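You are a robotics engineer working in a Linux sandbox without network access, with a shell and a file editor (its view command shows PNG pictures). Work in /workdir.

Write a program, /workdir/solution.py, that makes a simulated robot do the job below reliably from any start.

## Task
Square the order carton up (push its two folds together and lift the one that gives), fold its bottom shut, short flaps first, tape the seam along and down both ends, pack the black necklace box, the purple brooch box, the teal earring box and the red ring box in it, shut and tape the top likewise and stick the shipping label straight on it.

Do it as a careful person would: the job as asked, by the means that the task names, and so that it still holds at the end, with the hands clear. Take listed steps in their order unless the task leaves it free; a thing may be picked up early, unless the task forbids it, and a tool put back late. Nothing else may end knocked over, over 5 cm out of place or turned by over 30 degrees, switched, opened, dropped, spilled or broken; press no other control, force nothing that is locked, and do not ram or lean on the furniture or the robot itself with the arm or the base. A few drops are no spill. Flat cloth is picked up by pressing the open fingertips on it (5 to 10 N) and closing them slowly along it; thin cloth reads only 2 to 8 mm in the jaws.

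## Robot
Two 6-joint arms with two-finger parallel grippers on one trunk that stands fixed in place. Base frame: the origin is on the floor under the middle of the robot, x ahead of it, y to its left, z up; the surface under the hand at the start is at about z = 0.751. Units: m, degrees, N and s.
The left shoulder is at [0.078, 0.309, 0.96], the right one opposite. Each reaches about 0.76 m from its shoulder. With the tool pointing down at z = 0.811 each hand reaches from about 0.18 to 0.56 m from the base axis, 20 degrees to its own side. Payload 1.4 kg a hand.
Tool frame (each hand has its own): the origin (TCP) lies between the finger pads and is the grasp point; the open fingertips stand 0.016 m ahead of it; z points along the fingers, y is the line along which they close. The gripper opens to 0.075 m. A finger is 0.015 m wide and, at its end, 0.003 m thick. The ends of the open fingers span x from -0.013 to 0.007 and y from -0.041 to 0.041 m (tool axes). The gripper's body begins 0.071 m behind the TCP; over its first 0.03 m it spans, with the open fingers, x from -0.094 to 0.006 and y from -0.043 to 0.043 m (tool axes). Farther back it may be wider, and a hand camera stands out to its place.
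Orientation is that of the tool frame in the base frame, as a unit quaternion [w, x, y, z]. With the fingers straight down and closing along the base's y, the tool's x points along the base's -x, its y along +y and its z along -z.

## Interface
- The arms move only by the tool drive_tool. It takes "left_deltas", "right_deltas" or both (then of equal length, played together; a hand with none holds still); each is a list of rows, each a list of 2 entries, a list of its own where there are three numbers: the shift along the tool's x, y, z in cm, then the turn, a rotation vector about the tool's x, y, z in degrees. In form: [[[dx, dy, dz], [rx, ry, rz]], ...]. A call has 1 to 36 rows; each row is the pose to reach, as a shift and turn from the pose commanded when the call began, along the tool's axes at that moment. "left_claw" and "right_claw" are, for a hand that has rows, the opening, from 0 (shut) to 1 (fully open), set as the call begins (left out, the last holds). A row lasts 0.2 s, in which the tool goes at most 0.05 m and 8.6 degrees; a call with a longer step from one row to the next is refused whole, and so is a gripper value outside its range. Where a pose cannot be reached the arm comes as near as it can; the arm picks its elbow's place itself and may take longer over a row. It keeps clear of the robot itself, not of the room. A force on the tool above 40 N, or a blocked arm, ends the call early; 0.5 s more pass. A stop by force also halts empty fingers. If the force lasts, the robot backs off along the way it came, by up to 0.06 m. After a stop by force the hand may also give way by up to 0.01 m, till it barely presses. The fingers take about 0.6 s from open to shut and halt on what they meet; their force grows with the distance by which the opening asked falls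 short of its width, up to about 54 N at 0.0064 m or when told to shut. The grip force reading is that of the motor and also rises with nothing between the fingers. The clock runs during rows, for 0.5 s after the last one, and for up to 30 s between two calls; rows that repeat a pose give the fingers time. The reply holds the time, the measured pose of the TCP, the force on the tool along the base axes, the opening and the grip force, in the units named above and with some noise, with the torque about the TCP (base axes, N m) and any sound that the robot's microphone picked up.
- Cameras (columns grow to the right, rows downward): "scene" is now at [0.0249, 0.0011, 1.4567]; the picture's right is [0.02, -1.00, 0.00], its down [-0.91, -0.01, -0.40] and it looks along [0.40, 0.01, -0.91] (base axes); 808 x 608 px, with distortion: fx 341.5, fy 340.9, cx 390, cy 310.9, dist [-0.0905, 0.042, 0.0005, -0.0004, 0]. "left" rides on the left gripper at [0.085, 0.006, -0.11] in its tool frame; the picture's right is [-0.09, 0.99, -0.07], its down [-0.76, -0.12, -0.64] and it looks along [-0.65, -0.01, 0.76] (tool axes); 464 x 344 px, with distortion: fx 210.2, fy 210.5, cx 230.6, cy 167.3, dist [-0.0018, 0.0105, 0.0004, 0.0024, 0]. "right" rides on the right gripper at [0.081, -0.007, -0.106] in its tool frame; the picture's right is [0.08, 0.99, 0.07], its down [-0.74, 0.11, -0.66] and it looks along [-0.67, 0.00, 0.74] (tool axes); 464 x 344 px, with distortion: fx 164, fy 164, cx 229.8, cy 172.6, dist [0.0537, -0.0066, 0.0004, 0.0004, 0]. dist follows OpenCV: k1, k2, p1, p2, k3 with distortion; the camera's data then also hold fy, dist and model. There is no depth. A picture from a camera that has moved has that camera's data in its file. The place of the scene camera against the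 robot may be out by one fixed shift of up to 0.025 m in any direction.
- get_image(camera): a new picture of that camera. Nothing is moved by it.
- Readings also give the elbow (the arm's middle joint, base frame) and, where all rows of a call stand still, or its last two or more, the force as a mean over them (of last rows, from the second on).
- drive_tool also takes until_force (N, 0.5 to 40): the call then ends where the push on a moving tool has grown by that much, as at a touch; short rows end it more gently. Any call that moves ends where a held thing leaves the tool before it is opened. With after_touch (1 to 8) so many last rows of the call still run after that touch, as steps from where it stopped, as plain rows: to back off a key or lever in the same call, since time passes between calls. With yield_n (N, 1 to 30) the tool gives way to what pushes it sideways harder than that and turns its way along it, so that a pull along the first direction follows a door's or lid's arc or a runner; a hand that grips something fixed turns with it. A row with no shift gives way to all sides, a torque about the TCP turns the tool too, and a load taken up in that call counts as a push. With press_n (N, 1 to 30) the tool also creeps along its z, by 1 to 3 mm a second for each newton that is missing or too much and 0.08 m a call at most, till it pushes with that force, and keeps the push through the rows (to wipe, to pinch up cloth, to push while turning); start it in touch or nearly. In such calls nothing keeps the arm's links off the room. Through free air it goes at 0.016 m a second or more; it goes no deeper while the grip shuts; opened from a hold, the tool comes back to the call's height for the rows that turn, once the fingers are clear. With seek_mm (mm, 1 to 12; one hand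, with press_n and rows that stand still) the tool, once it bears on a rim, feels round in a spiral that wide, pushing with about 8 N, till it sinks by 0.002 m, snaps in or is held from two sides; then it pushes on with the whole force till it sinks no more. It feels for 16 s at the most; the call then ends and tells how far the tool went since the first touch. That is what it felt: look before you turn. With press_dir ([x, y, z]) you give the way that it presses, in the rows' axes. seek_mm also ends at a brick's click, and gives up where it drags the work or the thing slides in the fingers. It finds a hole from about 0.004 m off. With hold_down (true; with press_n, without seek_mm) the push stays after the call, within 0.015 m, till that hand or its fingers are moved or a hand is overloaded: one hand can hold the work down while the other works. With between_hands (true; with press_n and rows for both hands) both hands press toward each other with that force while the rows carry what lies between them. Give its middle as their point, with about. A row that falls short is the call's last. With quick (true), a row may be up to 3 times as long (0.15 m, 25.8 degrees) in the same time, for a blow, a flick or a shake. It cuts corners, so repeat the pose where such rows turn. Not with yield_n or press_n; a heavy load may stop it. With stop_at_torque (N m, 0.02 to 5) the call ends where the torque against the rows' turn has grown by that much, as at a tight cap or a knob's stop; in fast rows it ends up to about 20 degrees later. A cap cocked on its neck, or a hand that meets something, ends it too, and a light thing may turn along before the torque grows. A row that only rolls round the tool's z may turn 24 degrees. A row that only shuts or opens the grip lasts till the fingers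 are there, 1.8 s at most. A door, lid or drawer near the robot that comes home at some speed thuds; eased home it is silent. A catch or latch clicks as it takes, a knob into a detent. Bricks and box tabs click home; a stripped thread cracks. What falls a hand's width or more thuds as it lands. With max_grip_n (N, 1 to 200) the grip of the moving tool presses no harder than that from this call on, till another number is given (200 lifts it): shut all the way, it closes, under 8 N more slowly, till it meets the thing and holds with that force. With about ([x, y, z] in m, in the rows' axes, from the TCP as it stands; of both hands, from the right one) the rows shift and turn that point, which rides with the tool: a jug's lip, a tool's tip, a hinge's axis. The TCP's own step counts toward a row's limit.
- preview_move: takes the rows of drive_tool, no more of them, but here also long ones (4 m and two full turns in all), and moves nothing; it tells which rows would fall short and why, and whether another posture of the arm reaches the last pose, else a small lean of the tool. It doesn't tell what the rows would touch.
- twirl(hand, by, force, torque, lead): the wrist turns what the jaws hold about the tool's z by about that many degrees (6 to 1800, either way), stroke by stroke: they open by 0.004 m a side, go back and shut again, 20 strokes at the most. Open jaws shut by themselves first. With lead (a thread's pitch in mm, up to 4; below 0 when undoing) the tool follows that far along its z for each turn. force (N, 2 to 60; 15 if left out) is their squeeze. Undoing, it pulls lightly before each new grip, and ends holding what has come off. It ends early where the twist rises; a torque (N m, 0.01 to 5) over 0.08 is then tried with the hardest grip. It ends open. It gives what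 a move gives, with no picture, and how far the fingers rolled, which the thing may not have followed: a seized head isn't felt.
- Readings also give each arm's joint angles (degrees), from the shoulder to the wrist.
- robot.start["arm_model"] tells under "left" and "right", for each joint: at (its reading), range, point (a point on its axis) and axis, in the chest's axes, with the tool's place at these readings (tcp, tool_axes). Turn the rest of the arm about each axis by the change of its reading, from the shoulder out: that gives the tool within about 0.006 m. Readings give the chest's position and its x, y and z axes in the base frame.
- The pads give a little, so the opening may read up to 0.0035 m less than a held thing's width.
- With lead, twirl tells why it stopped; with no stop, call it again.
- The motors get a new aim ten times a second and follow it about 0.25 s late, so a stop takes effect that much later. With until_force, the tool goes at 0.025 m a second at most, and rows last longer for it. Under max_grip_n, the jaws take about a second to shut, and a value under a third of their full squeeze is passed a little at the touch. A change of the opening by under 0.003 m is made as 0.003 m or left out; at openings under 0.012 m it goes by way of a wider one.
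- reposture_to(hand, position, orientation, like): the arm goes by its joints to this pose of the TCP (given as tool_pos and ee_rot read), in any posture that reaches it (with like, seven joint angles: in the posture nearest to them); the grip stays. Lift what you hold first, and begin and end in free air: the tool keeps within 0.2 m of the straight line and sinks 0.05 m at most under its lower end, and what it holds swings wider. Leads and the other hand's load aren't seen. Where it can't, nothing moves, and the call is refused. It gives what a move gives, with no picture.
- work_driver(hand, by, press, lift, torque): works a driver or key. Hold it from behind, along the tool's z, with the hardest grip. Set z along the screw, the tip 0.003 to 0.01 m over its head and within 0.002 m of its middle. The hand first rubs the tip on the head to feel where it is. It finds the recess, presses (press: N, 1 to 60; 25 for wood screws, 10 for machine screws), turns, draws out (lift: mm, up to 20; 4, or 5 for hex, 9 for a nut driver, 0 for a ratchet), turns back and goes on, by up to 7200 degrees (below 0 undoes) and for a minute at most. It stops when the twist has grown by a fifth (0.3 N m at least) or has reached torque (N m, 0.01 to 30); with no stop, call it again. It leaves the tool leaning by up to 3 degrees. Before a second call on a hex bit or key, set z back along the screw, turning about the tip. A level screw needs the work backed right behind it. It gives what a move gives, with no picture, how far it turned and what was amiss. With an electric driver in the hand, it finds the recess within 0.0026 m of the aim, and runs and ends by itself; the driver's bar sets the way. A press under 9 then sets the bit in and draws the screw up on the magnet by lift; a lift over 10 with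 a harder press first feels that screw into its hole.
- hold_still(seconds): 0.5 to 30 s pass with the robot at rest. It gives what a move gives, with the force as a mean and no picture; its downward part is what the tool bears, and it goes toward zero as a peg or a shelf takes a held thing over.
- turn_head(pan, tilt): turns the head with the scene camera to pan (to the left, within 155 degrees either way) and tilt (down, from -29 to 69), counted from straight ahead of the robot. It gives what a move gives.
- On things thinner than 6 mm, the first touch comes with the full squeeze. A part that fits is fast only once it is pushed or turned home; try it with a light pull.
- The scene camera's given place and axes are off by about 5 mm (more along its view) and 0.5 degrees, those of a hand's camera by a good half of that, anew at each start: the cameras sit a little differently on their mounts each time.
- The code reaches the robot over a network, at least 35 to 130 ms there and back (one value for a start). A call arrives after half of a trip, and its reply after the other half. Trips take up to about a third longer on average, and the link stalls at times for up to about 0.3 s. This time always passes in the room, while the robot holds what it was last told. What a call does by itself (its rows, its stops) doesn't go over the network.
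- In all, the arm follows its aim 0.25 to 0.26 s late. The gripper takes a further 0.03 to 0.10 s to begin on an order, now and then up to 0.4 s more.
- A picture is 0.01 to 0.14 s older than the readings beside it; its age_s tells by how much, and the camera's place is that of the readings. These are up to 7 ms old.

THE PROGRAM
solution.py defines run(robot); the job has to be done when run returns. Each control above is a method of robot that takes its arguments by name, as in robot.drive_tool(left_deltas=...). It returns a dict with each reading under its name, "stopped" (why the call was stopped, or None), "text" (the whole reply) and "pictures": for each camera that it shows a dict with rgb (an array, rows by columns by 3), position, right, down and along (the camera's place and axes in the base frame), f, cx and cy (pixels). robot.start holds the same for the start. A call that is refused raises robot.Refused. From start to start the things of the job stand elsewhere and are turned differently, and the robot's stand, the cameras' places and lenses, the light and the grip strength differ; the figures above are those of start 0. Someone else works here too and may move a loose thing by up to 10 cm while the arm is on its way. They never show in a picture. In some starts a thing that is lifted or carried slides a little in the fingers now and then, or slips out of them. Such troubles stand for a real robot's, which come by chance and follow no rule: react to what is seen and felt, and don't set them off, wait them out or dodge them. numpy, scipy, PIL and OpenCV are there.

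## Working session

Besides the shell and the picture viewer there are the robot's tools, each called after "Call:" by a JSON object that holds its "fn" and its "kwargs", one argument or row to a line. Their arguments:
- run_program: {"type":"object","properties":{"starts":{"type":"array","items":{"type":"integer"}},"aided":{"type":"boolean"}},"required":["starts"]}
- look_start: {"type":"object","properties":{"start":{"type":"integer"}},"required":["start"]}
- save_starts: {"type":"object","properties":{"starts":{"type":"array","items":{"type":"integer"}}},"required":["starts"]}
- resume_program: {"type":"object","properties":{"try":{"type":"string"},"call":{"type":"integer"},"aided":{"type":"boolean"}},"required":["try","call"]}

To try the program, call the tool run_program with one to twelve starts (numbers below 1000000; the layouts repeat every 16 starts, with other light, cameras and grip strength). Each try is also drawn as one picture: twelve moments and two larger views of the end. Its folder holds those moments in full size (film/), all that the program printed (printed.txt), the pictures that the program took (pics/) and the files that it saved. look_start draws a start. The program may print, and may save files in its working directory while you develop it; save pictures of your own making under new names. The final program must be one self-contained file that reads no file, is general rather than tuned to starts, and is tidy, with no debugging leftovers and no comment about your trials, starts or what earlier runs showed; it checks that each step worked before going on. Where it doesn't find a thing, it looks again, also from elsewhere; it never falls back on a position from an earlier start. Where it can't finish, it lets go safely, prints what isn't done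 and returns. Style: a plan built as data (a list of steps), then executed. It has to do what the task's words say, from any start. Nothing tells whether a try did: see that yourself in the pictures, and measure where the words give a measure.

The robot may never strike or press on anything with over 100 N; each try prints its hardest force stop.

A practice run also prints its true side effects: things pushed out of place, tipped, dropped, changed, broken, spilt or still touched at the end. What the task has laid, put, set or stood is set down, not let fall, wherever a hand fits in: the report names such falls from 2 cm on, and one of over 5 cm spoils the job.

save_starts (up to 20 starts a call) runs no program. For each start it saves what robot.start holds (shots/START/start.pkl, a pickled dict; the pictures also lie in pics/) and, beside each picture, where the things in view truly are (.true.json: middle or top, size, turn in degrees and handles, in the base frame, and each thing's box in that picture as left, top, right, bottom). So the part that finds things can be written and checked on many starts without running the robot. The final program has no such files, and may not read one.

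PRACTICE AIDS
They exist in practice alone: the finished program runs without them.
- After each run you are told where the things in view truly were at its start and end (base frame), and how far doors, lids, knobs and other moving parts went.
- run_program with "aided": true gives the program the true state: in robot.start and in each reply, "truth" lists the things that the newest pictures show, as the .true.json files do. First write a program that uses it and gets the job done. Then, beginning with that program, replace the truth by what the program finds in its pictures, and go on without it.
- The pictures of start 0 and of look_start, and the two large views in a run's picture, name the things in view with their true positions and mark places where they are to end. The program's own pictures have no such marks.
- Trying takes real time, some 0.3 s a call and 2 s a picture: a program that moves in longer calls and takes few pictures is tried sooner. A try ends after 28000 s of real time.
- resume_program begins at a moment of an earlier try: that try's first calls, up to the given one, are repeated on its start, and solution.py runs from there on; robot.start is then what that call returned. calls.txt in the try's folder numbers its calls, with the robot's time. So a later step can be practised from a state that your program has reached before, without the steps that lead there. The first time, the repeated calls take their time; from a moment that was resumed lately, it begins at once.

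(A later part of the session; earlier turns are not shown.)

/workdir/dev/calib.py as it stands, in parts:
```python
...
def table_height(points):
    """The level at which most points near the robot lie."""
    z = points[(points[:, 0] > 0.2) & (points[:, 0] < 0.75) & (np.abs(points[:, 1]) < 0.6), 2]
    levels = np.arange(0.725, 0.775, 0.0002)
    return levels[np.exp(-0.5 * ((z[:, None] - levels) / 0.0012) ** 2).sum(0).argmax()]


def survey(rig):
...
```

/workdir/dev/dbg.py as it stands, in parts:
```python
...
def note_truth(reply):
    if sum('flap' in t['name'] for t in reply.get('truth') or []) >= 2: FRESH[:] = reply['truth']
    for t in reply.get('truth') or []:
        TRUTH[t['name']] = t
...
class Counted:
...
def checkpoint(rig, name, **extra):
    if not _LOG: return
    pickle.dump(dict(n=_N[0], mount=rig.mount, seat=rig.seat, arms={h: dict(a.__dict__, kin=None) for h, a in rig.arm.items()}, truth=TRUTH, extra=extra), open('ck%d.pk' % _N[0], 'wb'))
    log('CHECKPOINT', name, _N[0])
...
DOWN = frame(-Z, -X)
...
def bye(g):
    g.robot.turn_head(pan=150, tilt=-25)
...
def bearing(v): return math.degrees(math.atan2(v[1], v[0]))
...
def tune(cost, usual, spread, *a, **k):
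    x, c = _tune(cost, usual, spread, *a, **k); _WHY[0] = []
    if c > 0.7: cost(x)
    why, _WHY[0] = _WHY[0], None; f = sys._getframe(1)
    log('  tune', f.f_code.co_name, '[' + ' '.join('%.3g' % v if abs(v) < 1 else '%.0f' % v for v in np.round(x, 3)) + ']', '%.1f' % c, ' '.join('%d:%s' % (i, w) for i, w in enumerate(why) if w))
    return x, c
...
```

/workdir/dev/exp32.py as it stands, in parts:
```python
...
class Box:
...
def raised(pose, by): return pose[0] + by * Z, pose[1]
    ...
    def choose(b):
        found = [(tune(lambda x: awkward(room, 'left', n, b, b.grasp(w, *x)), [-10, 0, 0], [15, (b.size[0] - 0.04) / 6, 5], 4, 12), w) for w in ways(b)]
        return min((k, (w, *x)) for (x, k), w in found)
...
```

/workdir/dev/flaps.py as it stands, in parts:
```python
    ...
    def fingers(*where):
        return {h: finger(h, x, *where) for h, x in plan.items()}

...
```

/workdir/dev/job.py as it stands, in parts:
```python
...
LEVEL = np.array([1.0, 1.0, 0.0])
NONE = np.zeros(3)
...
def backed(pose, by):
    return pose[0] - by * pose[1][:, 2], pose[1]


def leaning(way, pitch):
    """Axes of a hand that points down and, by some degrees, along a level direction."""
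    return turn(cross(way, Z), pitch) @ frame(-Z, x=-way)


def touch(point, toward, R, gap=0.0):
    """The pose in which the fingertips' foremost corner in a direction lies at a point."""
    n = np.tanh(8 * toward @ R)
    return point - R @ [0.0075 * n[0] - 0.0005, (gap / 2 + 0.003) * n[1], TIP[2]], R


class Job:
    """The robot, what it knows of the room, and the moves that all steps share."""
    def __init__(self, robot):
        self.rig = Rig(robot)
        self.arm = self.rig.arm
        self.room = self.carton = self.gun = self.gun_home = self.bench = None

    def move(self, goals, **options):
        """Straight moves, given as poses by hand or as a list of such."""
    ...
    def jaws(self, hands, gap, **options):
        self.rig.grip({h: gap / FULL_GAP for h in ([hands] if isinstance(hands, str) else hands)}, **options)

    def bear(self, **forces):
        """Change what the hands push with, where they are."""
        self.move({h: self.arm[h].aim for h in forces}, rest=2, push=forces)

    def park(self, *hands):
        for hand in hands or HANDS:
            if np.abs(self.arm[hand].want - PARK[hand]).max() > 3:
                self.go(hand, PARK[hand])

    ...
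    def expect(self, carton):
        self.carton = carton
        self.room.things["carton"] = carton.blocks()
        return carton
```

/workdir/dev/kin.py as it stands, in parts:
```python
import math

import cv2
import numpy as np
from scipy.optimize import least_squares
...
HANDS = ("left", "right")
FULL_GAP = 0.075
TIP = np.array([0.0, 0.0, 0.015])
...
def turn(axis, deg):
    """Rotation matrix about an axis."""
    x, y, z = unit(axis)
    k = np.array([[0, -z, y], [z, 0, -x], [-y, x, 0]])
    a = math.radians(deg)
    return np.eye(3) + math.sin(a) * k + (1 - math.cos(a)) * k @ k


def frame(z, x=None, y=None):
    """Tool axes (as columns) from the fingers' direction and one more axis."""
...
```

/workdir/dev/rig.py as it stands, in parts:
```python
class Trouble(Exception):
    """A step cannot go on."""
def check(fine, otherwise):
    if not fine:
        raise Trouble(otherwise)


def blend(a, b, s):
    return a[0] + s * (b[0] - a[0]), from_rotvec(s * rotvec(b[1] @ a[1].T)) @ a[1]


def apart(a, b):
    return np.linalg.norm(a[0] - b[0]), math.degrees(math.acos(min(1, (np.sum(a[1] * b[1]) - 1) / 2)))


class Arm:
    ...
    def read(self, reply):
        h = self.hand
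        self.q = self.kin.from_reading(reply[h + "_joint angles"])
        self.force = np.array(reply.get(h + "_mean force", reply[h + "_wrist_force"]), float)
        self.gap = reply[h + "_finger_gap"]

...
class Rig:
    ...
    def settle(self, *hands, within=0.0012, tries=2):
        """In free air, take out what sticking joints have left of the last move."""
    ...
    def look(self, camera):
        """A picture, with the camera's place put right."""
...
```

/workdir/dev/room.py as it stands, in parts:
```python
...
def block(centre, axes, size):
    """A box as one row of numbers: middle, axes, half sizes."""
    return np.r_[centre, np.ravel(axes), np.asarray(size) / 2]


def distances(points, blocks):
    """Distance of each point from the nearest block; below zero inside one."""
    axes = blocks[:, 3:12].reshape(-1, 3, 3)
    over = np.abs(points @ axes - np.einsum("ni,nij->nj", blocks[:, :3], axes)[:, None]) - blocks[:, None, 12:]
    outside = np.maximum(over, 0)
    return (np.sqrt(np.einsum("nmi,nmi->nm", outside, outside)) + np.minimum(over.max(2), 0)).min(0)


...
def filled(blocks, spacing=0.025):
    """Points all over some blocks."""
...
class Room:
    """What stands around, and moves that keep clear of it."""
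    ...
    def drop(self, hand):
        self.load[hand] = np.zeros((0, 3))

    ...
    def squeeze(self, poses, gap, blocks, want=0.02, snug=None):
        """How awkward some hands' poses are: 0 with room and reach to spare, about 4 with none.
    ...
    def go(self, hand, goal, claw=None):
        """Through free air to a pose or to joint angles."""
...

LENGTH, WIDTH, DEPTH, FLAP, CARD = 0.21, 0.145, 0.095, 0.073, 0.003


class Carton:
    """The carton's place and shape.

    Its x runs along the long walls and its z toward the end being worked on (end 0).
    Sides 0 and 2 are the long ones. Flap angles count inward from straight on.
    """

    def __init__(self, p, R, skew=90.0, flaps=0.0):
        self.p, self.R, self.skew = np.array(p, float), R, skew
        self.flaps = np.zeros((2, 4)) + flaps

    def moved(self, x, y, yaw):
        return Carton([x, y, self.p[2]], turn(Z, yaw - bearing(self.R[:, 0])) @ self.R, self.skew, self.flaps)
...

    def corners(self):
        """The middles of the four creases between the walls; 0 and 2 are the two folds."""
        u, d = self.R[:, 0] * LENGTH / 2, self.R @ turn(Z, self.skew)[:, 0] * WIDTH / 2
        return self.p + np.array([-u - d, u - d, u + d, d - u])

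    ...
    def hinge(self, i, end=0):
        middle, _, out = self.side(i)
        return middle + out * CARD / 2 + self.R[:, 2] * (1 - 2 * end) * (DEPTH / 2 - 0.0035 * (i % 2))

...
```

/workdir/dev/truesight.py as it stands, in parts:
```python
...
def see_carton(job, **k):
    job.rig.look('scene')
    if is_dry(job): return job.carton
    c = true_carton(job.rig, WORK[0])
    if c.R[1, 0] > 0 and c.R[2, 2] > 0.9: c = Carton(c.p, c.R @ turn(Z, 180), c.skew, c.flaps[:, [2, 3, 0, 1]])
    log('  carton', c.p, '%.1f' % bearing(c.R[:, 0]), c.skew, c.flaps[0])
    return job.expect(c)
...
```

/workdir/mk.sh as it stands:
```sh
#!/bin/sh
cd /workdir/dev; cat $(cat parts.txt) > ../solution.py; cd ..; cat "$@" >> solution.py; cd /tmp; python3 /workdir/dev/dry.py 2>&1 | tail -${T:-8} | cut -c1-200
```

```bash
cd /workdir && cat dev/flaps.py
```

```text
# ---------------------------------------------------------------- shifting the carton and folding its flaps

STRADDLE, HOOK = 0.04, 0.055


def shift_carton(job, place, yaw):
    """Draw the open carton to a place by one of its long flaps."""
    room = job.room
    goal = np.array([*place, yaw])
    for _ in range(4):
        c = job.carton
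        now = np.array([*c.p[:2], bearing(c.R[:, 0])])
        if (np.abs(goal - now) < [0.012, 0.015, 4]).all():
            return

        def hold(hand, side, way, x, s, up=0.0):
            m = c.moved(*(now + s * (goal - now)))
            along = m.side(side)[1] * way
            return {hand: (m.hinge(side) + (FLAP - 0.013 + up) * Z + x[1] * along, leaning(along, x[0]))}

        blocks = room.blocks(["carton"])
        plans = [(*tune(lambda x: sum(room.squeeze(hold(*how, x, s, up), 0.04, blocks) for s, up in ((0, 0), (0, 0.045), (1, 0), (1, 0.045))),
                        [pitch, 0], [18, 0.015], 3, 12), how)
                 for how, pitch in ((("left", 2, -1), 35), (("right", 0, 1), 0), (("right", 0, -1), 0))]
        x, _, how = min(plans, key=lambda plan: plan[1])
        job.go(how[0], hold(*how, x, 0, 0.045)[how[0]], 0.04)
        job.move(hold(*how, x, 0), step=0.02)
        job.jaws(how[0], 0)
        job.move([hold(*how, x, s, 0.004) for s in np.linspace(0, 1, 7)] + [hold(*how, x, 1)], step=0.02)
        job.jaws(how[0], 0.025)
        job.move(hold(*how, x, 1, 0.045))
        job.expect(c.moved(*goal))
        job.park(how[0])
        see_carton(job)
    raise Trouble("the carton does not stay where it is put")


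def fold_short_flaps(job):
    """Both hands bend the short flaps well past flat, so that they stay down most of the way."""
    room, c = job.room, job.carton
    sides, most = {"left": 3, "right": 1}, {"left": 138, "right": 130}

    def finger(hand, x, angle, r, off=0.0):
        angle = min(angle, most[hand])
        (run, face), (_, along, out) = c.flap(sides[hand], 0, angle), c.side(sides[hand])
        lean, aside, roll = x[:3] + np.interp(angle, [60, most[hand]], [0, 1]) * x[3:6]
        R = turn(along, lean) @ turn(out, aside) @ turn(Z, roll) @ frame(-Z, x=out)
        return touch(c.hinge(sides[hand]) + r * run + (CARD / 2 + off) * face + x[6] * along, -face, R)

    def fingers(*where):
        return {h: finger(h, x, *where) for h, x in plan.items()}

    ready, blocks, plan = (0, 0.09, 0.015), room.blocks(["carton"]), {}
    keys = [(k, c.folded(0, k[0], 0, k[0]).blocks()) for k in (ready, (0, 0.058), (90, 0.05), (130, 0.05))]
    for hand, usual in (("left", [38, 0, 0, -5, 0, 0, 0]), ("right", [18, 22, -60, -5, -5, 0, 0])):
        plan[hand], _ = tune(lambda x: sum(room.squeeze({**fingers(*k), hand: finger(hand, x, *k)}, 0, blocks, snug=b) for k, b in keys),
                             usual, [8, 10, 20, 6, 6, 10, 0.012], 6, 20)
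    for hand in HANDS:
        job.go(hand, fingers(*ready)[hand], 0)
    job.move([fingers(0, 0.058, 0.015), fingers(0, 0.058)], step=0.02)
    angles = np.r_[8:46:7.5, 55:140:9]
    job.move([fingers(a, np.interp(a, [0, 90], [0.058, 0.05])) for a in angles], step=0.02,
             push={h: [-c.flap(i, 0, a)[1] * 3.5 * min(1, a / 15) for a in angles] for h, i in sides.items()})
    job.move(fingers(120, 0.05), push={h: NONE for h in HANDS})
    job.move([fingers(a, 0.05) for a in (100, 80, 60, 45)] + [fingers(*ready)], step=0.02)
    job.expect(c.folded(0, 70, 0, 70))
    job.park()
    check(see_carton(job, flaps=True).flaps[0, 1::2].min() > 52, "a short flap has not stayed down")


def trap_short_flaps(job):
    """The right hand holds both short flaps flat while the left twists the far long flap over them."""
    room, c = job.room, job.carton
    u, v = c.R[:, 0], c.R[:, 1]

    def pinch(x, angle, off=0.0):
        return c.hinge(2) + (FLAP - 0.014 + off) * c.flap(2, 0, angle)[0] + x[1] * u, turn(u, angle) @ leaning(u, x[0])

    def bar(x, up):
        R = turn(u, x[3]) @ leaning(u, -35)
        return c.p + (DEPTH / 2 - 0.008 + up) * Z - 0.054 * u + x[2] * v - R @ [-0.008, 0, TIP[2]], R

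    blocks, near_flap = room.blocks(["carton"]), c.blocks()[4:5]
    x, _ = tune(lambda x: sum(room.squeeze({"left": pinch(x, a, off), "right": bar(x, up)}, 0, blocks, snug=near_flap)
                              for a, off, up in ((0, 0.045, 0.09), (34, 0, 0))) + room.squeeze({"left": pinch(x, 70)}, 0, blocks),
                [78, -0.08, 0, 14], [5, 0.003, 0.004, 4], 4, 15)
    job.go("left", pinch(x, 0, 0.045), 0.034)
    job.move({"left": pinch(x, 0)})
    job.jaws("left", 0)
    job.go("right", bar(x, 0.09), 0)
    job.move({"right": [bar(x, 0.04), bar(x, 0)]}, step=0.01, push={"right": [NONE, -2 * Z]})
    job.bear(right=np.clip(job.arm["right"].felt[2], -5.5, -1) * Z)
    job.move({"left": [pinch(x, a) for a in (5, 10, 15, 20, 27, 34)]}, push={"left": -4 * Z})
    job.move({"right": bar(x, 0.09)}, push={"right": NONE})
    job.expect(c.folded(0, 85, 34, 85))
    job.park("right")
    job.move({"left": [pinch(x, a) for a in (42, 51, 60, 70)]})
    job.move({"left": [pinch(x, 52), pinch(x, 36)]}, step=0.008, push={"left": NONE})
    job.jaws("left", 0.025)
    job.move({"left": pinch(x, 36, 0.04)})
    job.expect(c.folded(0, 85, 34, 85))
    job.park()
    flaps = see_carton(job, flaps=True).flaps[0]
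    check(flaps[2] > 20 and flaps[1::2].min() > 76, "the far long flap does not hold the short ones down")


def fold_long_flaps(job):
    """Fold both long flaps flat. The left hand ends up holding them, a finger on each.

    While the near flap is pushed over, the left hand has one finger on the far flap and one behind the far wall.
    """
    room, c = job.room, job.carton
    u, v = c.R[:, 0], c.R[:, 1]

    def spot(side, along, angle, r, off=0.0):
        run, face = c.flap(side, 0, angle)
        return c.hinge(side) + r * run + (CARD / 2 + off) * face + along * u

    def near(x, angle, *where):
        return touch(spot(0, -0.005, angle, *where), -c.flap(0, 0, angle)[1], turn(u, x[0]) @ turn(Z, x[1]) @ leaning(u, x[2]))

    def hook(x, *where):
        R = turn(u, -28) @ leaning(u, x[3])
        return spot(2, -0.005, *where) - R @ [0.007, -HOOK / 2, TIP[2]], R

    def astride(x, *where):
        R = turn(Z, x[5]) @ leaning(u, x[4])
        return spot(2, -0.048, *where) - R @ [0.007, STRADDLE / 2, TIP[2]], R

    def fold(hand, finger, side, angles, reach, backing):
        more, other = NONE, other_hand(hand)
        for angle in angles:
            force = more - min(5, (angle - c.flaps[0, side]) / (3 + 2 * side)) * c.flap(side, 0, angle)[1]
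            job.move({hand: finger(x, angle, reach - angle / 6500), other: job.arm[other].aim}, step=0.007,
                     push={hand: force, other: backing - 0.8 * (force @ v) * v})
            more = np.clip(more + job.arm[hand].felt - force, -2.5, 2.5)

    blocks = room.blocks(["carton"])
    keys = [(left, a, b, c.folded(a[0], 90, b[0], 90).blocks()) for left, a, b in (
        (hook, (0, 0.012, 0.02), (30, 0.05, 0.02)), (hook, (0, 0.06), (90, 0.04)), (hook, (90, 0.046), (90, 0.046)),
        (astride, (90, 0.046), (46, 0.085, 0.02)), (astride, (90, 0.046), (90, 0.054)))]
    x, _ = tune(lambda x: sum(room.squeeze({"left": left(x, *b), "right": near(x, *a)}, {"left": HOOK if left is hook else STRADDLE, "right": 0},
                                           blocks, snug=shape) for left, a, b, shape in keys),
                [42, 0, -8, 50, 52, -5], [8, 15, 10, 10, 10, 10], 5, 20)
    job.go("left", hook(x, c.flaps[0, 2], 0.05, 0.025), HOOK)
    job.go("right", near(x, 0, 0.02, 0.025), 0)
    job.move({"left": hook(x, c.flaps[0, 2], 0.048), "right": near(x, 0, 0.012)})
    fold("left", hook, 2, (50, 70, 90), 0.053, NONE)
    job.move({"left": hook(x, 90, 0.047), "right": [near(x, 0, 0.012, 0.006), near(x, min(0, c.flaps[0, 0]), 0.06, 0.004)]}, step=0.015,
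             push={"left": -7 * Z, "right": [NONE] * 2})
    fold("right", near, 0, (14, 28, 43, 58, 75, 90), 0.06, -7 * Z)
    pin = near(x, 90, 0.046)
    job.move({"left": [hook(x, 65, 0.043), hook(x, 46, 0.05), hook(x, 46, 0.07, 0.02)], "right": pin}, step=0.015,
             push={"left": [NONE] * 3, "right": [-8 * Z] * 3})
    job.move({"left": [astride(x, 46, 0.085, 0.02), astride(x, 46, 0.055)]}, step=0.012, claws={"left": STRADDLE / FULL_GAP})
    angles = (55, 65, 75, 83, 90)
    job.move({"left": [astride(x, a, 0.054) for a in angles]}, step=0.007, push={"left": [-c.flap(2, 0, a)[1] * (a - 46) / 9 for a in angles]})
    job.bear(left=-14 * Z, right=NONE)
    job.move({"right": [raised(pin, 0.015), near(x, 90, -0.02, 0.05)]})
    job.expect(c.folded(90, 90, 90, 90))
    job.park("right")
    check(see_carton(job, flaps=True).flaps[0, ::2].min() > 82, "a long flap has got away")
```

```bash
cd /workdir && cat > dev/erect.py <<'E'


# ---------------------------------------------------------------- squaring the carton up and turning it over

OPENED, SHEARED = 85.0, 147.0


def opening_plan(job):
    """Poses of the left hand, which stops one fold, and of the right, which lifts the other; and how awkward they are."""
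    room, c = job.room, job.carton
    u, v, fold = c.R[:, 0], -c.R[:, 2], c.corners()[0] - CARD * Z

    def hands(x, angle, off=0.0, up=0.0):
        R = turn(v, -np.interp(angle, [10, 40, 90], [19, 29, 38 + x[2]])) @ leaning(v, x[1])
        S = turn(v, -8 - max(0, angle - 40) * 0.35) @ frame(-Z, x=-u)
        foot, sunk = fold + x[0] * v + up * Z - 0.007 * u, np.interp(angle, [0, 10, 20, 45], [-0.001, 0, 0.004, 0.012])
        edge = foot + (LENGTH - 0.001) * u + turn(v, -angle) @ u * WIDTH - sunk * Z
        return {"left": (foot - off * u - R @ [0.007 * np.tanh(x[1] / 5), -0.003, TIP[2]], R),
                "right": (edge + off * u - S @ [0.007, 0, TIP[2]], S)}

    blocks, gaps = room.blocks(["carton", "table"]), {"left": 0, "right": 0.045}
    x, cost = tune(lambda x: sum(room.squeeze(hands(x, *key), gaps, blocks, 0.012) for key in ((0, 0.015), (0, 0.015, 0.05), (45,), (OPENED,)))
                   + 100 * max(0, abs(x[0]) - 0.02), [0, 15, 0], [0.01, 12, 1.5], 4, 15)
    return lambda *key: hands(x, *key), cost


def open_carton(job):
    """Push the two folds together and lift the one that gives."""
    c, left = job.carton, job.arm["left"]
    if c.skew > 20:
        return
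    u, (hands, _) = c.R[:, 0], opening_plan(job)
    start, hard = max(0, c.skew - 3), 14 + 3 * job.tries

    def lift(angles, step, stop, down, push, **options):
        job.move([hands(a) for a in angles], step=step, push={"left": stop * u - down * Z, "right": push}, **options)

    job.go("left", hands(start, 0.005, 0.05)["left"], 0)
    job.go("right", hands(start, 0.018, 0.05)["right"], 0.045)
    check(np.linalg.norm(see_carton(job).p - c.p) < 0.008, "the carton has been moved")
    job.move({"left": hands(start, 0.003, 0.012)["left"], "right": hands(start, 0.017, 0.012)["right"]}, step=0.015)
    job.move({"left": hands(start)["left"], "right": hands(start, 0.015)["right"]}, step=0.005, push={"left": -6 * Z})
    lift([start], 0.005, 0, 6, NONE, rest=1)
    lift([start], 0.005, 5, 6, -7 * u, rest=4)
    lift([start + 4.7], 0.002, hard, 6, -(hard + 3) * u)
    lift([start + 9.5], 0.003, hard, 6, -(hard + 3) * u)
    lift([start + 15, start + 20], 0.006, 7, 6, -9 * u)
    lift(np.linspace(start + 25, 40, 4), 0.013, 3, 4, -4 * u - Z)
    lift(np.linspace(45, OPENED, 9), 0.013, 1, 3, -2 * u - Z)
    lift(np.linspace(OPENED, 25, 13), 0.008, 0, 0, NONE)
    job.move([hands(25, 0.008, 0.01), hands(25, 0.02, 0.06)])
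    job.expect(c.sheared(30))
    job.park()
    check(see_carton(job).skew > 20, "the carton has not opened")


def stand_carton_up(job):
    """Take the opened carton by its upper bottom flap and stand it on its top flaps."""
    room, c = job.room, job.carton
    if c.R[2, 2] > 0.9:
        return

    def poses(x):
        p, R = (c.hinge(2) - c.p) @ c.R + [x[0], 0, FLAP - 0.012], frame(turn(Y, -x[1]) @ -Z, x=-X)
        end = Carton([x[3], x[4], room.level + DEPTH / 2 + FLAP], turn(Z, x[5]), c.skew)
        grasp, down = (c.p + c.R @ p, c.R @ R @ turn(X, x[2] * np.sign(R[1, 1]))), (end.p + end.R @ p, end.R @ R)
        return end, (grasp[0] - 0.045 * c.R @ R[:, 2], grasp[1]), grasp, raised(down, 0.04), down

    def cost(x):
        end, *keys = poses(x)
        return sum(room.squeeze({"left": pose}, 0.035, blocks) for pose in keys) + job.crowding(end)

    blocks = room.blocks(["carton"])
    end, before, grasp, above, down = poses(tune(cost, [-0.01, 35, 12, 0.43, -0.2, -55], [0.02, 8, 8, 0.025, 0.03, 15])[0])
    job.go("left", before, 0.034)
    job.move({"left": grasp}, step=0.012)
    job.move({"left": raised(grasp, 0.012)}, step=0.004, claws={"left": 0})
    job.move({"left": [(grasp[0] + 0.15 * Z, blend(grasp, down, 0.3)[1]), above]})
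    job.move({"left": down}, step=0.01)
    job.jaws("left", 0.03)
    job.move({"left": backed(down, 0.05)})
    job.expect(end)
    job.park()
    check(see_carton(job).R[2, 2] > 0.9, "the carton does not stand")


def square_carton(job):
    """Each hand takes a short flap, and they shear the walls so far past square that they spring back to it."""
    room, far = job.room, SHEARED
    for _ in range(4):
        c = job.carton
        if abs(c.skew - 89) < 6:
            return

        def state(x, s):
            keys = [[c.skew, *c.p[:2], bearing(c.R[:, 0]), *x[0:2]], [far, *x[2:7]], [90, *x[7:12]]]
            skew, *place, yaw, left, right = (np.interp(s, [0, 1, 2], values) for values in np.transpose(keys))
            return Carton([*place, c.p[2]], turn(Z, yaw), skew), {"left": (3, left, x[12]), "right": (1, right, x[13])}

        def hands(x, s, up=0.0):
            m, grips = state(x, s)
            along = m.side(1)[1]
            return {h: (m.hinge(i) + (FLAP - 0.012 + up) * Z + aside * along, leaning(along, pitch)) for h, (i, pitch, aside) in grips.items()}

        def cost(x):
            return (sum(room.squeeze(hands(x, s, up), up, blocks) for s, up in ((0, 0.045), (0.5, 0.012), (1, 0.012), (2, 0.04)))
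                    + sum(job.crowding(state(x, s)[0]) for s in (0.5, 1, 1.5, 2)))

        blocks = room.blocks(["carton"])
        x, _ = tune(cost, [30, 20, 0.42, -0.2, 20 - far, 30, 20, 0.43, -0.2, -75, 30, 20, 0, 0],
                    [15, 15, 0.02, 0.025, 15, 15, 15, 0.02, 0.02, 12, 15, 15, 0.008, 0.008], 8, 24)
        for hand in HANDS:
            job.go(hand, hands(x, 0, 0.045)[hand], 0.04)
        job.move(hands(x, 0), step=0.02)
        job.jaws(HANDS, 0)
        job.move([hands(x, s, 0.012) for s in np.r_[0:1:14j, 1.125:2:8j]] + [hands(x, 2)], step=0.02)
        job.jaws(HANDS, 0.024)
        job.move(hands(x, 2, 0.04))
        job.expect(state(x, 2)[0])
        job.park()
        skew = see_carton(job).skew
        far = np.clip(far + 90 - skew if (far > 90) == (skew < 90) else 180 - far + skew - 90, 20, 160)
    raise Trouble("the carton does not stay square")


def turn_carton_over(job):
    """Clamp the carton between two fingertips, lift it so that it swings round, and lay it on its taped end."""
    room, c = job.room, job.carton
    out, deep, end, clamp = 0.066, 0.078, LENGTH / 2 + CARD, 5.5

    def state(x, s, off=0.0):
        """From 0 to 1 the carton is lifted, till 2 carried, till 3 laid down."""
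        k = np.interp(s, [0.5, 2], [0, 1])
        K, foot = turn(Z, x[12] * k) @ c.R, np.r_[c.p[:2], room.level]
        R = K @ turn(Y, np.interp(s, [0, 0.4, 0.8, 1, 2, 3], [0, 18, 46, 100, 100, 180]))
        up = foot - out * c.R[:, 0] + np.interp(s, [0, 1], [0.17 - deep, 0.215]) * Z
        arc = turn(Y, np.interp(s, [2, 3], [-85, 0])) @ [end + out, 0, deep] - end * X
        down = foot + [x[13], x[14], np.interp(s, [2, 2.1], [0.03, 0])] + turn(Z, x[12]) @ c.R @ arc
        axle, across, hands = up + np.interp(s, [1, 2], [0, 1]) * (down - up), K[:, 1], {}
        for hand, side, (first, last) in zip(HANDS, (1, -1), x[:12].reshape(2, 2, 3)):
            lean, pitch, roll = first + k * (last - first)
            axes = K @ turn(Y, -pitch) @ turn(X, -side * lean) @ DOWN @ turn(Z, side * roll)
            hands[hand] = touch(axle + side * across * (WIDTH / 2 + CARD + off), -side * across, axes)
        return Carton(axle + R @ [out, 0, deep - 0.05], R, c.skew, c.flaps), across, hands

    def cost(x):
        keys = [state(x, *key) for key in ((0, 0), (0, 0.02), (1, 0), (2, 0), (3, 0), (3, 0.02))]
        return sum(room.squeeze(hands, 0, blocks, snug=m.blocks()) for m, _, hands in keys) + sum(job.crowding(m) for m, _, _ in keys[2:5])

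    def carry(stages, force, **options):
        _, across, hands = zip(*(state(x, s) for s in stages))
        job.move(list(hands), step=0.02, spin=8, **options,
                 push={h: [force * (0.08 * Z - side * n) for n in across] for h, side in zip(HANDS, (1, -1))})

    blocks = room.blocks(["carton"])
    x, _ = tune(cost, [42, 55, -18, 42, 40, -18, 42, 15, -18, 42, 35, -18, 28, -0.015, 0], [5, 12, 3] * 4 + [10, 0.012, 0.015], 8, 20)
    for hand in HANDS:
        job.go(hand, state(x, 0, 0.02)[2][hand], 0)
    carry([0], 0)
    carry([0], clamp, rest=2)
    for a, b in pairwise([0, 0.4, 0.8, 1, 2, 2.1, 2.3, 2.5, 2.75, 3]):
        carry(np.linspace(a, b, round((b - a) / 0.05) + 1)[1:], clamp)
    carry([3], 0, rest=2)
    over, _, hands = state(x, 3, 0.025)
    job.move(hands, step=0.02)
    job.expect(Carton([*over.p[:2], room.level + DEPTH / 2 + CARD / 2], over.R @ turn(Y, 180), 90, [[0] * 4, [90] * 4]))
    job.park()
    see_carton(job)
E
cat > dev/label.py <<'E'


# ---------------------------------------------------------------- the label

LABEL_BITE = 0.014


def pinch_label(point, way, askew, pitch, gap=0.0):
    """The left hand's pose with its lower fingertip at a point."""
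    R = leaning(turn(Z, askew) @ way, pitch) @ turn(Z, -90)
    return point - R @ (TIP + gap / 2 * Y), R


def take_label(job):
    """Pinch the label where it stands out from the feeder. Returns the angle between it and the fingers."""
    room, label = job.room, see_label(job)
    way = label.R[:, 0] * np.sign(label.R[0, 0])
    grip, blocks = label.p - (LABEL[0] / 2 - LABEL_BITE) * way, room.blocks(["label", "feeder"])
    x, _ = tune(lambda x: sum(room.squeeze({"left": pinch_label(grip - back * way, way, *x)}, 0.03, blocks) for back in (0, 0.04)),
                [0, 80], [8, 5], 4, 15)
    job.go("left", pinch_label(grip - 0.045 * way, way, *x), 0.03)
    check(np.linalg.norm(see_label(job).p - label.p) < 0.006, "the label has been moved")
    job.move({"left": pinch_label(grip, way, *x)}, step=0.01)
    job.rig.settle("left")
    job.jaws("left", 0, rows=4, max_grip_n=200)
    del room.things["label"]
    job.move({"left": pinch_label(grip + 0.05 * Z, way, *x)}, step=0.006)
    job.move({"left": pinch_label(grip + 0.11 * Z, way, x[0], 77)}, step=0.015)
    return x[0]


def stick_label(job):
    """The left hand lays the label on the lid, far edge first; the right pins it while the left peels off, and presses it on."""
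    room, c = job.room, see_carton(job)
    u, v = c.R[:, 0], c.R[:, 1]
    spot, free = c.p + (DEPTH / 2 + 0.002) * Z - 0.025 * v, LABEL[0] - LABEL_BITE
    askew, amiss = take_label(job), NONE

    def lay(slope, pitch, shift=NONE, gap=0.0):
        tip = spot + LABEL[0] / 2 * u - turn(v, slope) @ u * free
        return pinch_label(tip + shift - amiss, u, askew, pitch, gap)

    def press(x, along, across=0.0, up=0.0):
        return touch(spot + along * u + across * v + up * Z, -Z, leaning(turn(Z, x[0]) @ X, x[1]) @ turn(Z, x[2]))

    for _ in range(3):
        job.move({"left": lay(28, 77, 0.02 * Z)})
        p, R = job.arm["left"].pose
        far_edge, yaw = see_held_label(job, p + R @ TIP, u)
        error, twist = (far_edge - spot - LABEL[0] / 2 * u) * LEVEL, yaw - bearing(u)
        if np.linalg.norm(error) < 0.004 and abs(twist) < 1.5:
            break
        askew, amiss = askew - twist, amiss + error - free * math.radians(twist) * v
    blocks = room.blocks(["carton"])
    x, _ = tune(lambda x: room.squeeze({"left": lay(3, 66), "right": press(x, 0.025)}, 0, blocks), [20, 10, 0], [30, 15, 40], 4, 15)
    job.move({"left": [lay(28, 77), lay(20, 74), lay(12, 70), lay(7, 67), lay(4, 66)]}, step=0.005)
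    job.go("right", press(x, 0.025, 0, 0.04), 0)
    job.move({"right": press(x, 0.025)}, step=0.012)
    job.bear(right=-6 * Z)
    job.move({"left": lay(3, 66, gap=0.014)}, claws={"left": 0.016 / FULL_GAP}, rest=2)
    job.move({"left": lay(3, 66, -0.04 * u, 0.016)}, step=0.004)
    job.move({"left": lay(3, 66, 0.03 * Z - 0.07 * u, 0.016)})
    job.park("left")
    job.bear(right=NONE)
    job.move({"right": press(x, 0.025, 0, 0.008)})
    dabs = [(along, across, up) for along in np.linspace(0.047, -0.047, 6) for across in (-0.018, 0.018) for up in (0.008, 0, 0, 0, 0, 0.008)]
    job.move({"right": [press(x, *dab) for dab in dabs]}, push={"right": [NONE, NONE, -7 * Z, -7 * Z, NONE, NONE] * (len(dabs) // 6)})
    job.move({"right": press(x, *dabs[-1][:2], 0.05)})
    job.park()
E
cat dev/exp32.py
```

```text
BOXES = {"black necklace box": (0.125, 0.042, 0.028), "purple brooch box": (0.085, 0.054, 0.032), "teal earring box": (0.07, 0.05, 0.03), "red ring box": (0.048, 0.048, 0.04)}
# along, across, camera end, pitch, lean, grip offset, slide
SLOTS = {"black necklace box": (-0.03, 0.005, -1, 16, 6, -0.007, -0.047), "purple brooch box": (-0.048, 0.02, -1, 15, 17, -0.02, 0),
         "teal earring box": (0.052, 0.015, 1, 17, 13, -0.014, 0.03), "red ring box": (0.068, -0.014, 1, 7, -7, -0.003, 0)}
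class Box:
    def __init__(self, p, yaw, size): self.p, self.yaw, self.size = np.array(p, float), yaw, np.array(size)
    def blocks(self): return np.array([block(self.p, turn(Z, self.yaw), self.size)])
    def grasp(self, way, pitch, off, lean=0.0, deep=0.0):
        R = turn(Z, self.yaw + way)
        return self.p + R @ [off, 0, self.size[2] / 2 - deep], R @ turn(X, lean) @ turn(Y, -pitch) @ frame(-Z, x=X)
def raised(pose, by): return pose[0] + by * Z, pose[1]
def true_box(n):
    t = TRUTH[n]; return Box(np.array(t['centre']) + OFF, t['yaw'] + 90, BOXES[n])
def report(g, n, c=None):
    t = TRUTH[n]; log('   ', n, t['centre'], t['yaw'], t['tilt'], '' if c is None else _i(1000 * (np.array(t['centre']) + OFF - c.p + [0, 0, 0.0495]) @ c.R))
def shift_carton(g, room, c, place, yaw):
    K = np.array([[bearing(c.R[:, 0]), *c.p[:2]], [yaw, *place]])
    def state(s):
        k = K[0] + s * (K[1] - K[0]); return Carton([*k[1:], c.p[2]], turn(Z, k[0]), c.skew, c.flaps)
    def at(h, i, way, x, s, up=0):
        m = state(s); u = m.side(i)[1] * way
        return {h: (m.hinge(i) + (FLAP - 0.012 + up) * Z + u * x[1], turn(cross(u, Z), x[0]) @ frame(-Z, x=-u))}
    blocks = room.blocks(['carton']); best = []
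    for o in (('left', 2, -1), ('right', 0, 1), ('right', 0, -1)):
        x, k = tune(lambda x: sum(room.squeeze(at(*o, x, s, 0.04), 0.04, blocks) for s in (0, 1)), [25 if o[0] == 'left' else 0, 0], [15, 0.015], 3, 12); best.append((k, o, x))
    k, o, x = min(best, key=lambda b: b[0]); log('shift', o, x, k); h = o[0]
    room.go(h, at(*o, x, 0, 0.045)[h], 0.5)
    sweep(g, [at(*o, x, 0)]); g.grip({h: 0})
    sweep(g, [at(*o, x, s, 0.004) for s in np.linspace(0, 1, 7)] + [at(*o, x, 1)]); g.grip({h: 0.3}); sweep(g, [at(*o, x, 1, 0.04)])
def awkward(room, h, n, b, pose):
    tight, table = room.blocks([n, 'table']), np.array(room.things['table'])
    return sum(room.squeeze({h: p}, min(FULL_GAP, b.size[1] + 0.022), tight, 0.015, table) for p in (pose, raised(pose, 0.06)))
def ways(b): return range(0, 360, 90 if b.size[0] == b.size[1] else 180)
def pick(g, room, h, n, choose):
    for _ in range(4):
        b = true_box(n); room.things[n] = b.blocks(); k, hold = choose(b); pose = b.grasp(*hold); log('hold', h, k, hold)
        room.go(h, raised(pose, 0.06), min(1, (b.size[1] + 0.022) / FULL_GAP)); g.look(h)
        if np.linalg.norm(true_box(n).p - b.p) < 0.003: break
    g.line({h: pose}, step=0.015); g.grip({h: 0}, max_grip_n=18)
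    room.carry(h, n); g.line({h: raised(pose, 0.05)}, step=0.015)
    return hold
def relay(g, room, n):
    def choose(b):
        found = [(tune(lambda x: awkward(room, 'left', n, b, b.grasp(w, *x)), [-10, 0, 0], [15, (b.size[0] - 0.04) / 6, 5], 4, 12), w) for w in ways(b)]
        return min((k, (w, *x)) for (x, k), w in found)
    hold = pick(g, room, 'left', n, choose); b = true_box(n); b.p[2] = room.level + b.size[2] / 2
    def spot(x): return Box([x[0], x[1], b.p[2]], x[2], b.size)
    tight = room.blocks([n, 'table'])
    def cost(y):
        s = spot(y)
        return awkward(room, 'left', n, s, s.grasp(0, *hold[1:3])) + for_packing(room, n, s)[0] + 4 * max(0, 1 - distances(filled(s.blocks()), tight).min() / 0.025) ** 2
    y, k = tune(cost, [0.38, 0.0, 140], [0.015, 0.03, 30], 5, 15); log('spot', y, k)
    s = spot(y); pose = s.grasp(0, *hold[1:3])
    room.go('left', raised(pose, 0.05)); g.line({'left': pose}, step=0.012); g.grip({'left': (b.size[1] + 0.018) / FULL_GAP}); room.drop('left')
    g.line({'left': raised(pose, 0.05)}); room.things[n] = s.blocks(); room.go('left', both(ASIDE)['left']); g.look('scene')
    if hasattr(type(g.robot._r), 'DRY'): TRUTH[n] = dict(TRUTH[n], centre=s.p - OFF, yaw=s.yaw - 90)
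def for_packing(room, n, b):
    pitch, off = SLOTS[n][3], SLOTS[n][5]
    return min((awkward(room, 'right', n, b, b.grasp(w, pitch, off)), (w, pitch, off, 0, -0.002)) for w in ways(b))
def pack(g, room, n):
    sx, sy, end, pitch, lean, off, slide = SLOTS[n]; size = BOXES[n]
    if for_packing(room, n, true_box(n))[0] > 2: relay(g, room, n); report(g, n)
    c = top_carton(g); room.things['carton'] = c.blocks()
    pick(g, room, 'right', n, lambda b: for_packing(room, n, b))
    def at(x, y, z, lean, above):
        Rb = turn(X, lean)
        return c.p + c.R @ (np.array([x, y, z - 0.0495]) + Rb @ [0, 0, above]), c.R @ Rb @ turn(Y, -end * pitch) @ frame(-Z, x=end * X)
    x = sx + end * off; low = 0.013 + abs(math.sin(math.radians(lean))) * size[1] / 2 + size[2] / 2; up = size[2] / 2 + 0.002
    path = [at(x - 0.1 * sx, 0, 0.19 + size[2] / 2, 8, up), at(x, 0.5 * sy, low + 0.07, (lean + 8) / 2, up), at(x, sy, low + 0.025, lean, up), at(x, sy, low, lean, up)]
    room.go('right', path[0]); g.line({'right': path[1:]}, step=0.012); report(g, n, c)
    g.grip({'right': (size[1] + 0.011) / FULL_GAP}); room.drop('right'); report(g, n, c)
    g.line({'right': path[2]}, step=0.012)
    if slide:
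        w = np.sign(slide); y0 = sy - w * (size[1] / 2 + 0.011); y1 = sy + slide - w * (size[1] / 2 + 0.004); z = size[2] - 0.004
        def tip(y, z): return at(sx - end * 0.006, y, z, 3 + 280 * y, TIP[2])
        g.line({'right': [tip(sy, z + 0.026)] * 3 + [tip(y0, z + 0.026), tip(y0, z)]}, step=0.01, claws={'right': 0})
        if w < 0:
            for k in (0.35, 0.7, 1):
                gap = 0.062 * k; g.line({'right': at(sx + 0.006, y0 + k * (0.012 - y0), z, 13 * (1 - k), TIP[2])}, step=0.004, claws={'right': gap / FULL_GAP}); report(g, n, c)
            g.grip({'right': 0.4})
        else: g.line({'right': [tip(y1, z), tip(y1 - w * 0.006, z + 0.025)]}, step=0.01)
    g.line({'right': path[1::-1]}, step=0.02); g.look('right')
    room.go('right', np.array([-35., 0, 100, 60, 0, 0])); g.look('scene'); report(g, n, top_carton(g))
def top_carton(g):
    c = true_carton(g, 'top')
    return c if c.R[1, 0] < 0 else Carton(c.p, c.R @ turn(Z, 180), c.skew, c.flaps[:, [2, 3, 0, 1]])
def run(robot):
    g, ex = restore(robot, 44, 206, base=(41, 186)); z0 = ex['z0']; g.look('scene')
    room = true_room(g, z0); c = top_carton(g); room.things['carton'] = c.blocks()
    for n in BOXES:
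        pack(g, room, n); checkpoint(g, n, z0=z0)
    bye(g)
```

```bash
cd /workdir && cat > dev/pack.py <<'E'


# ---------------------------------------------------------------- packing

# Where a box is set down in the carton (along, across), at which end the hand's camera is, the hand's pitch and lean,
# the grip's offset from the box's middle, and how far the box is then slid across.
Slot = namedtuple("Slot", "along across end pitch lean offset slide")
SLOTS = {"black necklace box": Slot(-0.03, 0.01, -1, 16, 11, -0.007, -0.052),
         "purple brooch box": Slot(-0.048, 0.02, -1, 15, 17, -0.02, 0),
         "teal earring box": Slot(0.052, 0.015, 1, 17, 13, -0.014, 0.03),
         "red ring box": Slot(0.068, -0.014, 1, 7, -7, -0.003, 0)}
BOX_GRIP, BOX_ROOM = 18, 0.022


def box_grasp(box, way, pitch, offset, lean=0.0, deep=0.0):
    R = turn(Z, way) @ box.R
    return box.p + R @ [offset, 0, box.size[2] / 2 - deep], R @ turn(X, lean) @ turn(Y, -pitch) @ frame(-Z, x=X)


def grasp_ways(box):
    return range(0, 360, 90 if box.size[0] == box.size[1] else 180)


def grasp_cost(job, hand, name, box, pose):
    room = job.room
    others, table = room.blocks([name, "table"]), np.array(room.things["table"])
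    return sum(room.squeeze({hand: p}, min(FULL_GAP, box.size[1] + BOX_ROOM), others, 0.015, table) for p in (pose, raised(pose, 0.06)))


def grasp_to_pack(job, name, box):
    holds = [(way, SLOTS[name].pitch, SLOTS[name].offset, 0, -0.002) for way in grasp_ways(box)]
    return min((grasp_cost(job, "right", name, box, box_grasp(box, *hold)), hold) for hold in holds)


def grasp_to_pass(job, name, box):
    found = [(tune(lambda x: grasp_cost(job, "left", name, box, box_grasp(box, way, *x)),
                   [-10, 0, 0], [15, (box.size[0] - 0.04) / 6, 5], 4, 12), way) for way in grasp_ways(box)]
    return min((cost, (way, *x)) for (x, cost), way in found)


def check_held(job, hand, name):
    check(abs(job.arm[hand].gap + 0.001 - job.boxes[name].size[1]) < 0.005, f"the {name} is not between the fingers")


def pick_box(job, hand, name, choose):
    for _ in range(4):
        box = job.boxes[name]
        hold = choose(job, name, box)[1]
        job.go(hand, raised(box_grasp(box, *hold), 0.06), min(FULL_GAP, box.size[1] + BOX_ROOM))
        pose = box_grasp(see_box(job, name, hand), *hold)
        if (np.array(apart(pose, box_grasp(box, *hold))) < [0.01, 8]).all():
            break
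    else:
        raise Trouble(f"the {name} does not lie still")
    job.move({hand: [raised(pose, 0.035), pose]}, step=0.015)
    job.jaws(hand, 0, max_grip_n=BOX_GRIP)
    check_held(job, hand, name)
    job.room.carry(hand, name)
    job.move({hand: raised(pose, 0.05)}, step=0.015)
    return hold


def pass_box(job, name):
    """The left hand sets a box down where the right one can take it."""
    hold, box = pick_box(job, "left", name, grasp_to_pass), job.boxes[name]

    def laid(x):
        return Block([x[0], x[1], box.p[2]], turn(Z, x[2]), box.size)

    x, _ = tune(lambda x: (grasp_cost(job, "left", name, laid(x), box_grasp(laid(x), 0, *hold[1:3])) + grasp_to_pack(job, name, laid(x))[0]
                           + job.crowding(laid(x), name)), [0.38, 0.0, 140], [0.015, 0.03, 30], 5, 15)
    pose = box_grasp(laid(x), 0, *hold[1:3])
    job.go("left", raised(pose, 0.05))
    check_held(job, "left", name)
    job.move({"left": pose}, step=0.012)
    job.jaws("left", box.size[1] + 0.018, max_grip_n=200)
    job.room.drop("left")
    job.move({"left": raised(pose, 0.05)})
    job.note(name, laid(x))
    job.park("left")
    see_box(job, name)


def pack_box(job, name):
    slot = SLOTS[name]
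    if grasp_to_pack(job, name, see_box(job, name))[0] > 2:
        pass_box(job, name)
    c = see_carton(job)
    pick_box(job, "right", name, grasp_to_pack)
    _, width, height = job.boxes[name].size

    def inside(along, across, up, lean, behind):
        R = turn(X, lean)
        return (c.p + c.R @ ([along, across, up - DEPTH / 2 - 0.002] + R[:, 2] * behind),
                c.R @ R @ turn(Y, -slot.end * slot.pitch) @ frame(-Z, x=slot.end * X))

    def fingertip(across, up=0.0):
        return inside(slot.along - slot.end * 0.006, across, height - 0.004 + up, 3 + 280 * across, TIP[2])

    along, low = slot.along + slot.end * slot.offset, 0.013 + abs(math.sin(math.radians(slot.lean))) * width / 2 + height / 2
    way_in = [inside(*key, height / 2 + 0.002) for key in (
        (along - 0.1 * slot.along, 0, 0.19 + height / 2, 8), (along, slot.across / 2, low + 0.07, (slot.lean + 8) / 2),
        (along, slot.across, low + 0.025, slot.lean), (along, slot.across, low, slot.lean))]
    job.go("right", way_in[0])
    check_held(job, "right", name)
    job.move({"right": way_in[1:]}, step=0.012)
    job.jaws("right", width + 0.011, max_grip_n=200)
    job.room.drop("right")
    job.move({"right": way_in[2]}, step=0.012)
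    if slot.slide:
        side = np.sign(slot.slide)
        first, last = slot.across - side * (width / 2 + 0.011), slot.across + slot.slide - side * (width / 2 + 0.004)
        job.move({"right": fingertip(slot.across, 0.026)}, step=0.01)
        job.jaws("right", 0)
        job.move({"right": [fingertip(first, 0.026), fingertip(first)]}, step=0.01)
        if side > 0:
            job.move({"right": [fingertip(last), fingertip(last - 0.006, 0.025)]}, step=0.01)
        else:
            for k in (0.35, 0.7, 1):
                spread = inside(slot.along + 0.006, first + k * (0.016 - first), height - 0.004, 13 - 5 * k, TIP[2])
                job.move({"right": spread}, step=0.004, claws={"right": 0.95 * k})
            job.jaws("right", 0.03)
    job.move({"right": way_in[1::-1]}, step=0.02)
    check(is_packed(job, name), f"the {name} is not in the carton")
    job.park("right")
E
python3 - <<'E'
s=open('/workdir/dev/kin.py').read()
s=s.replace("import math\n","import math\nfrom collections import namedtuple\nfrom itertools import pairwise\n",1)
open('/workdir/dev/kin.py','w').write(s)
s=open('/workdir/dev/room.py').read()
s=s.replace("""    def corners(self):""","""    def sheared(self, skew):
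        \"\"\"With the walls at another angle, side 0 staying where it is.\"\"\"
        new = Carton(self.p, self.R, skew, self.flaps)
        return Carton(self.p + self.corners()[0] - new.corners()[0], self.R, skew, self.flaps)

    def corners(self):""")
s=s.replace("""LENGTH, WIDTH, DEPTH, FLAP, CARD = 0.21, 0.145, 0.095, 0.073, 0.003
""","""LENGTH, WIDTH, DEPTH, FLAP, CARD = 0.21, 0.145, 0.095, 0.073, 0.003
LABEL, FEEDER = (0.114, 0.076, 0.0), (0.118, 0.12, 0.075)
BOXES = {"black necklace box": (0.125, 0.042, 0.028), "purple brooch box": (0.085, 0.054, 0.032),
         "teal earring box": (0.07, 0.05, 0.03), "red ring box": (0.048, 0.048, 0.04)}


class Block:
    \"\"\"A box, the label or its feeder.\"\"\"

    def __init__(self, p, R, size):
        self.p, self.R, self.size = np.array(p, float), R, np.array(size)

    def blocks(self):
        return np.array([block(self.p, self.R, self.size)])
""")
open('/workdir/dev/room.py','w').write(s)
s=open('/workdir/dev/job.py').read()
s=s.replace("self.room = self.carton = self.gun = self.gun_home = self.bench = None","self.room = self.carton = self.gun = self.gun_home = None\n        self.boxes, self.tries = {}, 0")
s+='''
    def note(self, name, thing):
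        self.boxes[name] = thing
        self.room.things[name] = thing.blocks()
        return thing

    def crowding(self, thing, name="carton"):
        """How near a thing would come to the others: 0 with room to spare, 4 in touch."""
        return 4 * max(0, 1 - distances(filled(thing.blocks(), 0.05), self.room.blocks([name, "table"])).min() / 0.03) ** 2
'''
open('/workdir/dev/job.py','w').write(s)
E
cat > dev/exp42.py <<'E'
def run(robot):
    job = Job(Counted(robot)); note_truth(robot.start); t = time.time()
    views, points = survey(job.rig); z0 = table_height(points)
    job.room = Room(job.rig, z0); job.park(); job.rig.look('scene')
    checkpoint(job.rig, 'surveyed %.4f %.0f s from %d' % (z0, time.time() - t, t % 10000), z0=z0, points=points)
    bye(job.rig)
E
T=3 ./mk.sh dev/job.py dev/exp42.py
```

```text
/workdir/solution.py:24: RuntimeWarning: invalid value encountered in divide
  return v / np.linalg.norm(v)
dry ok: 43 calls, 20 s
```

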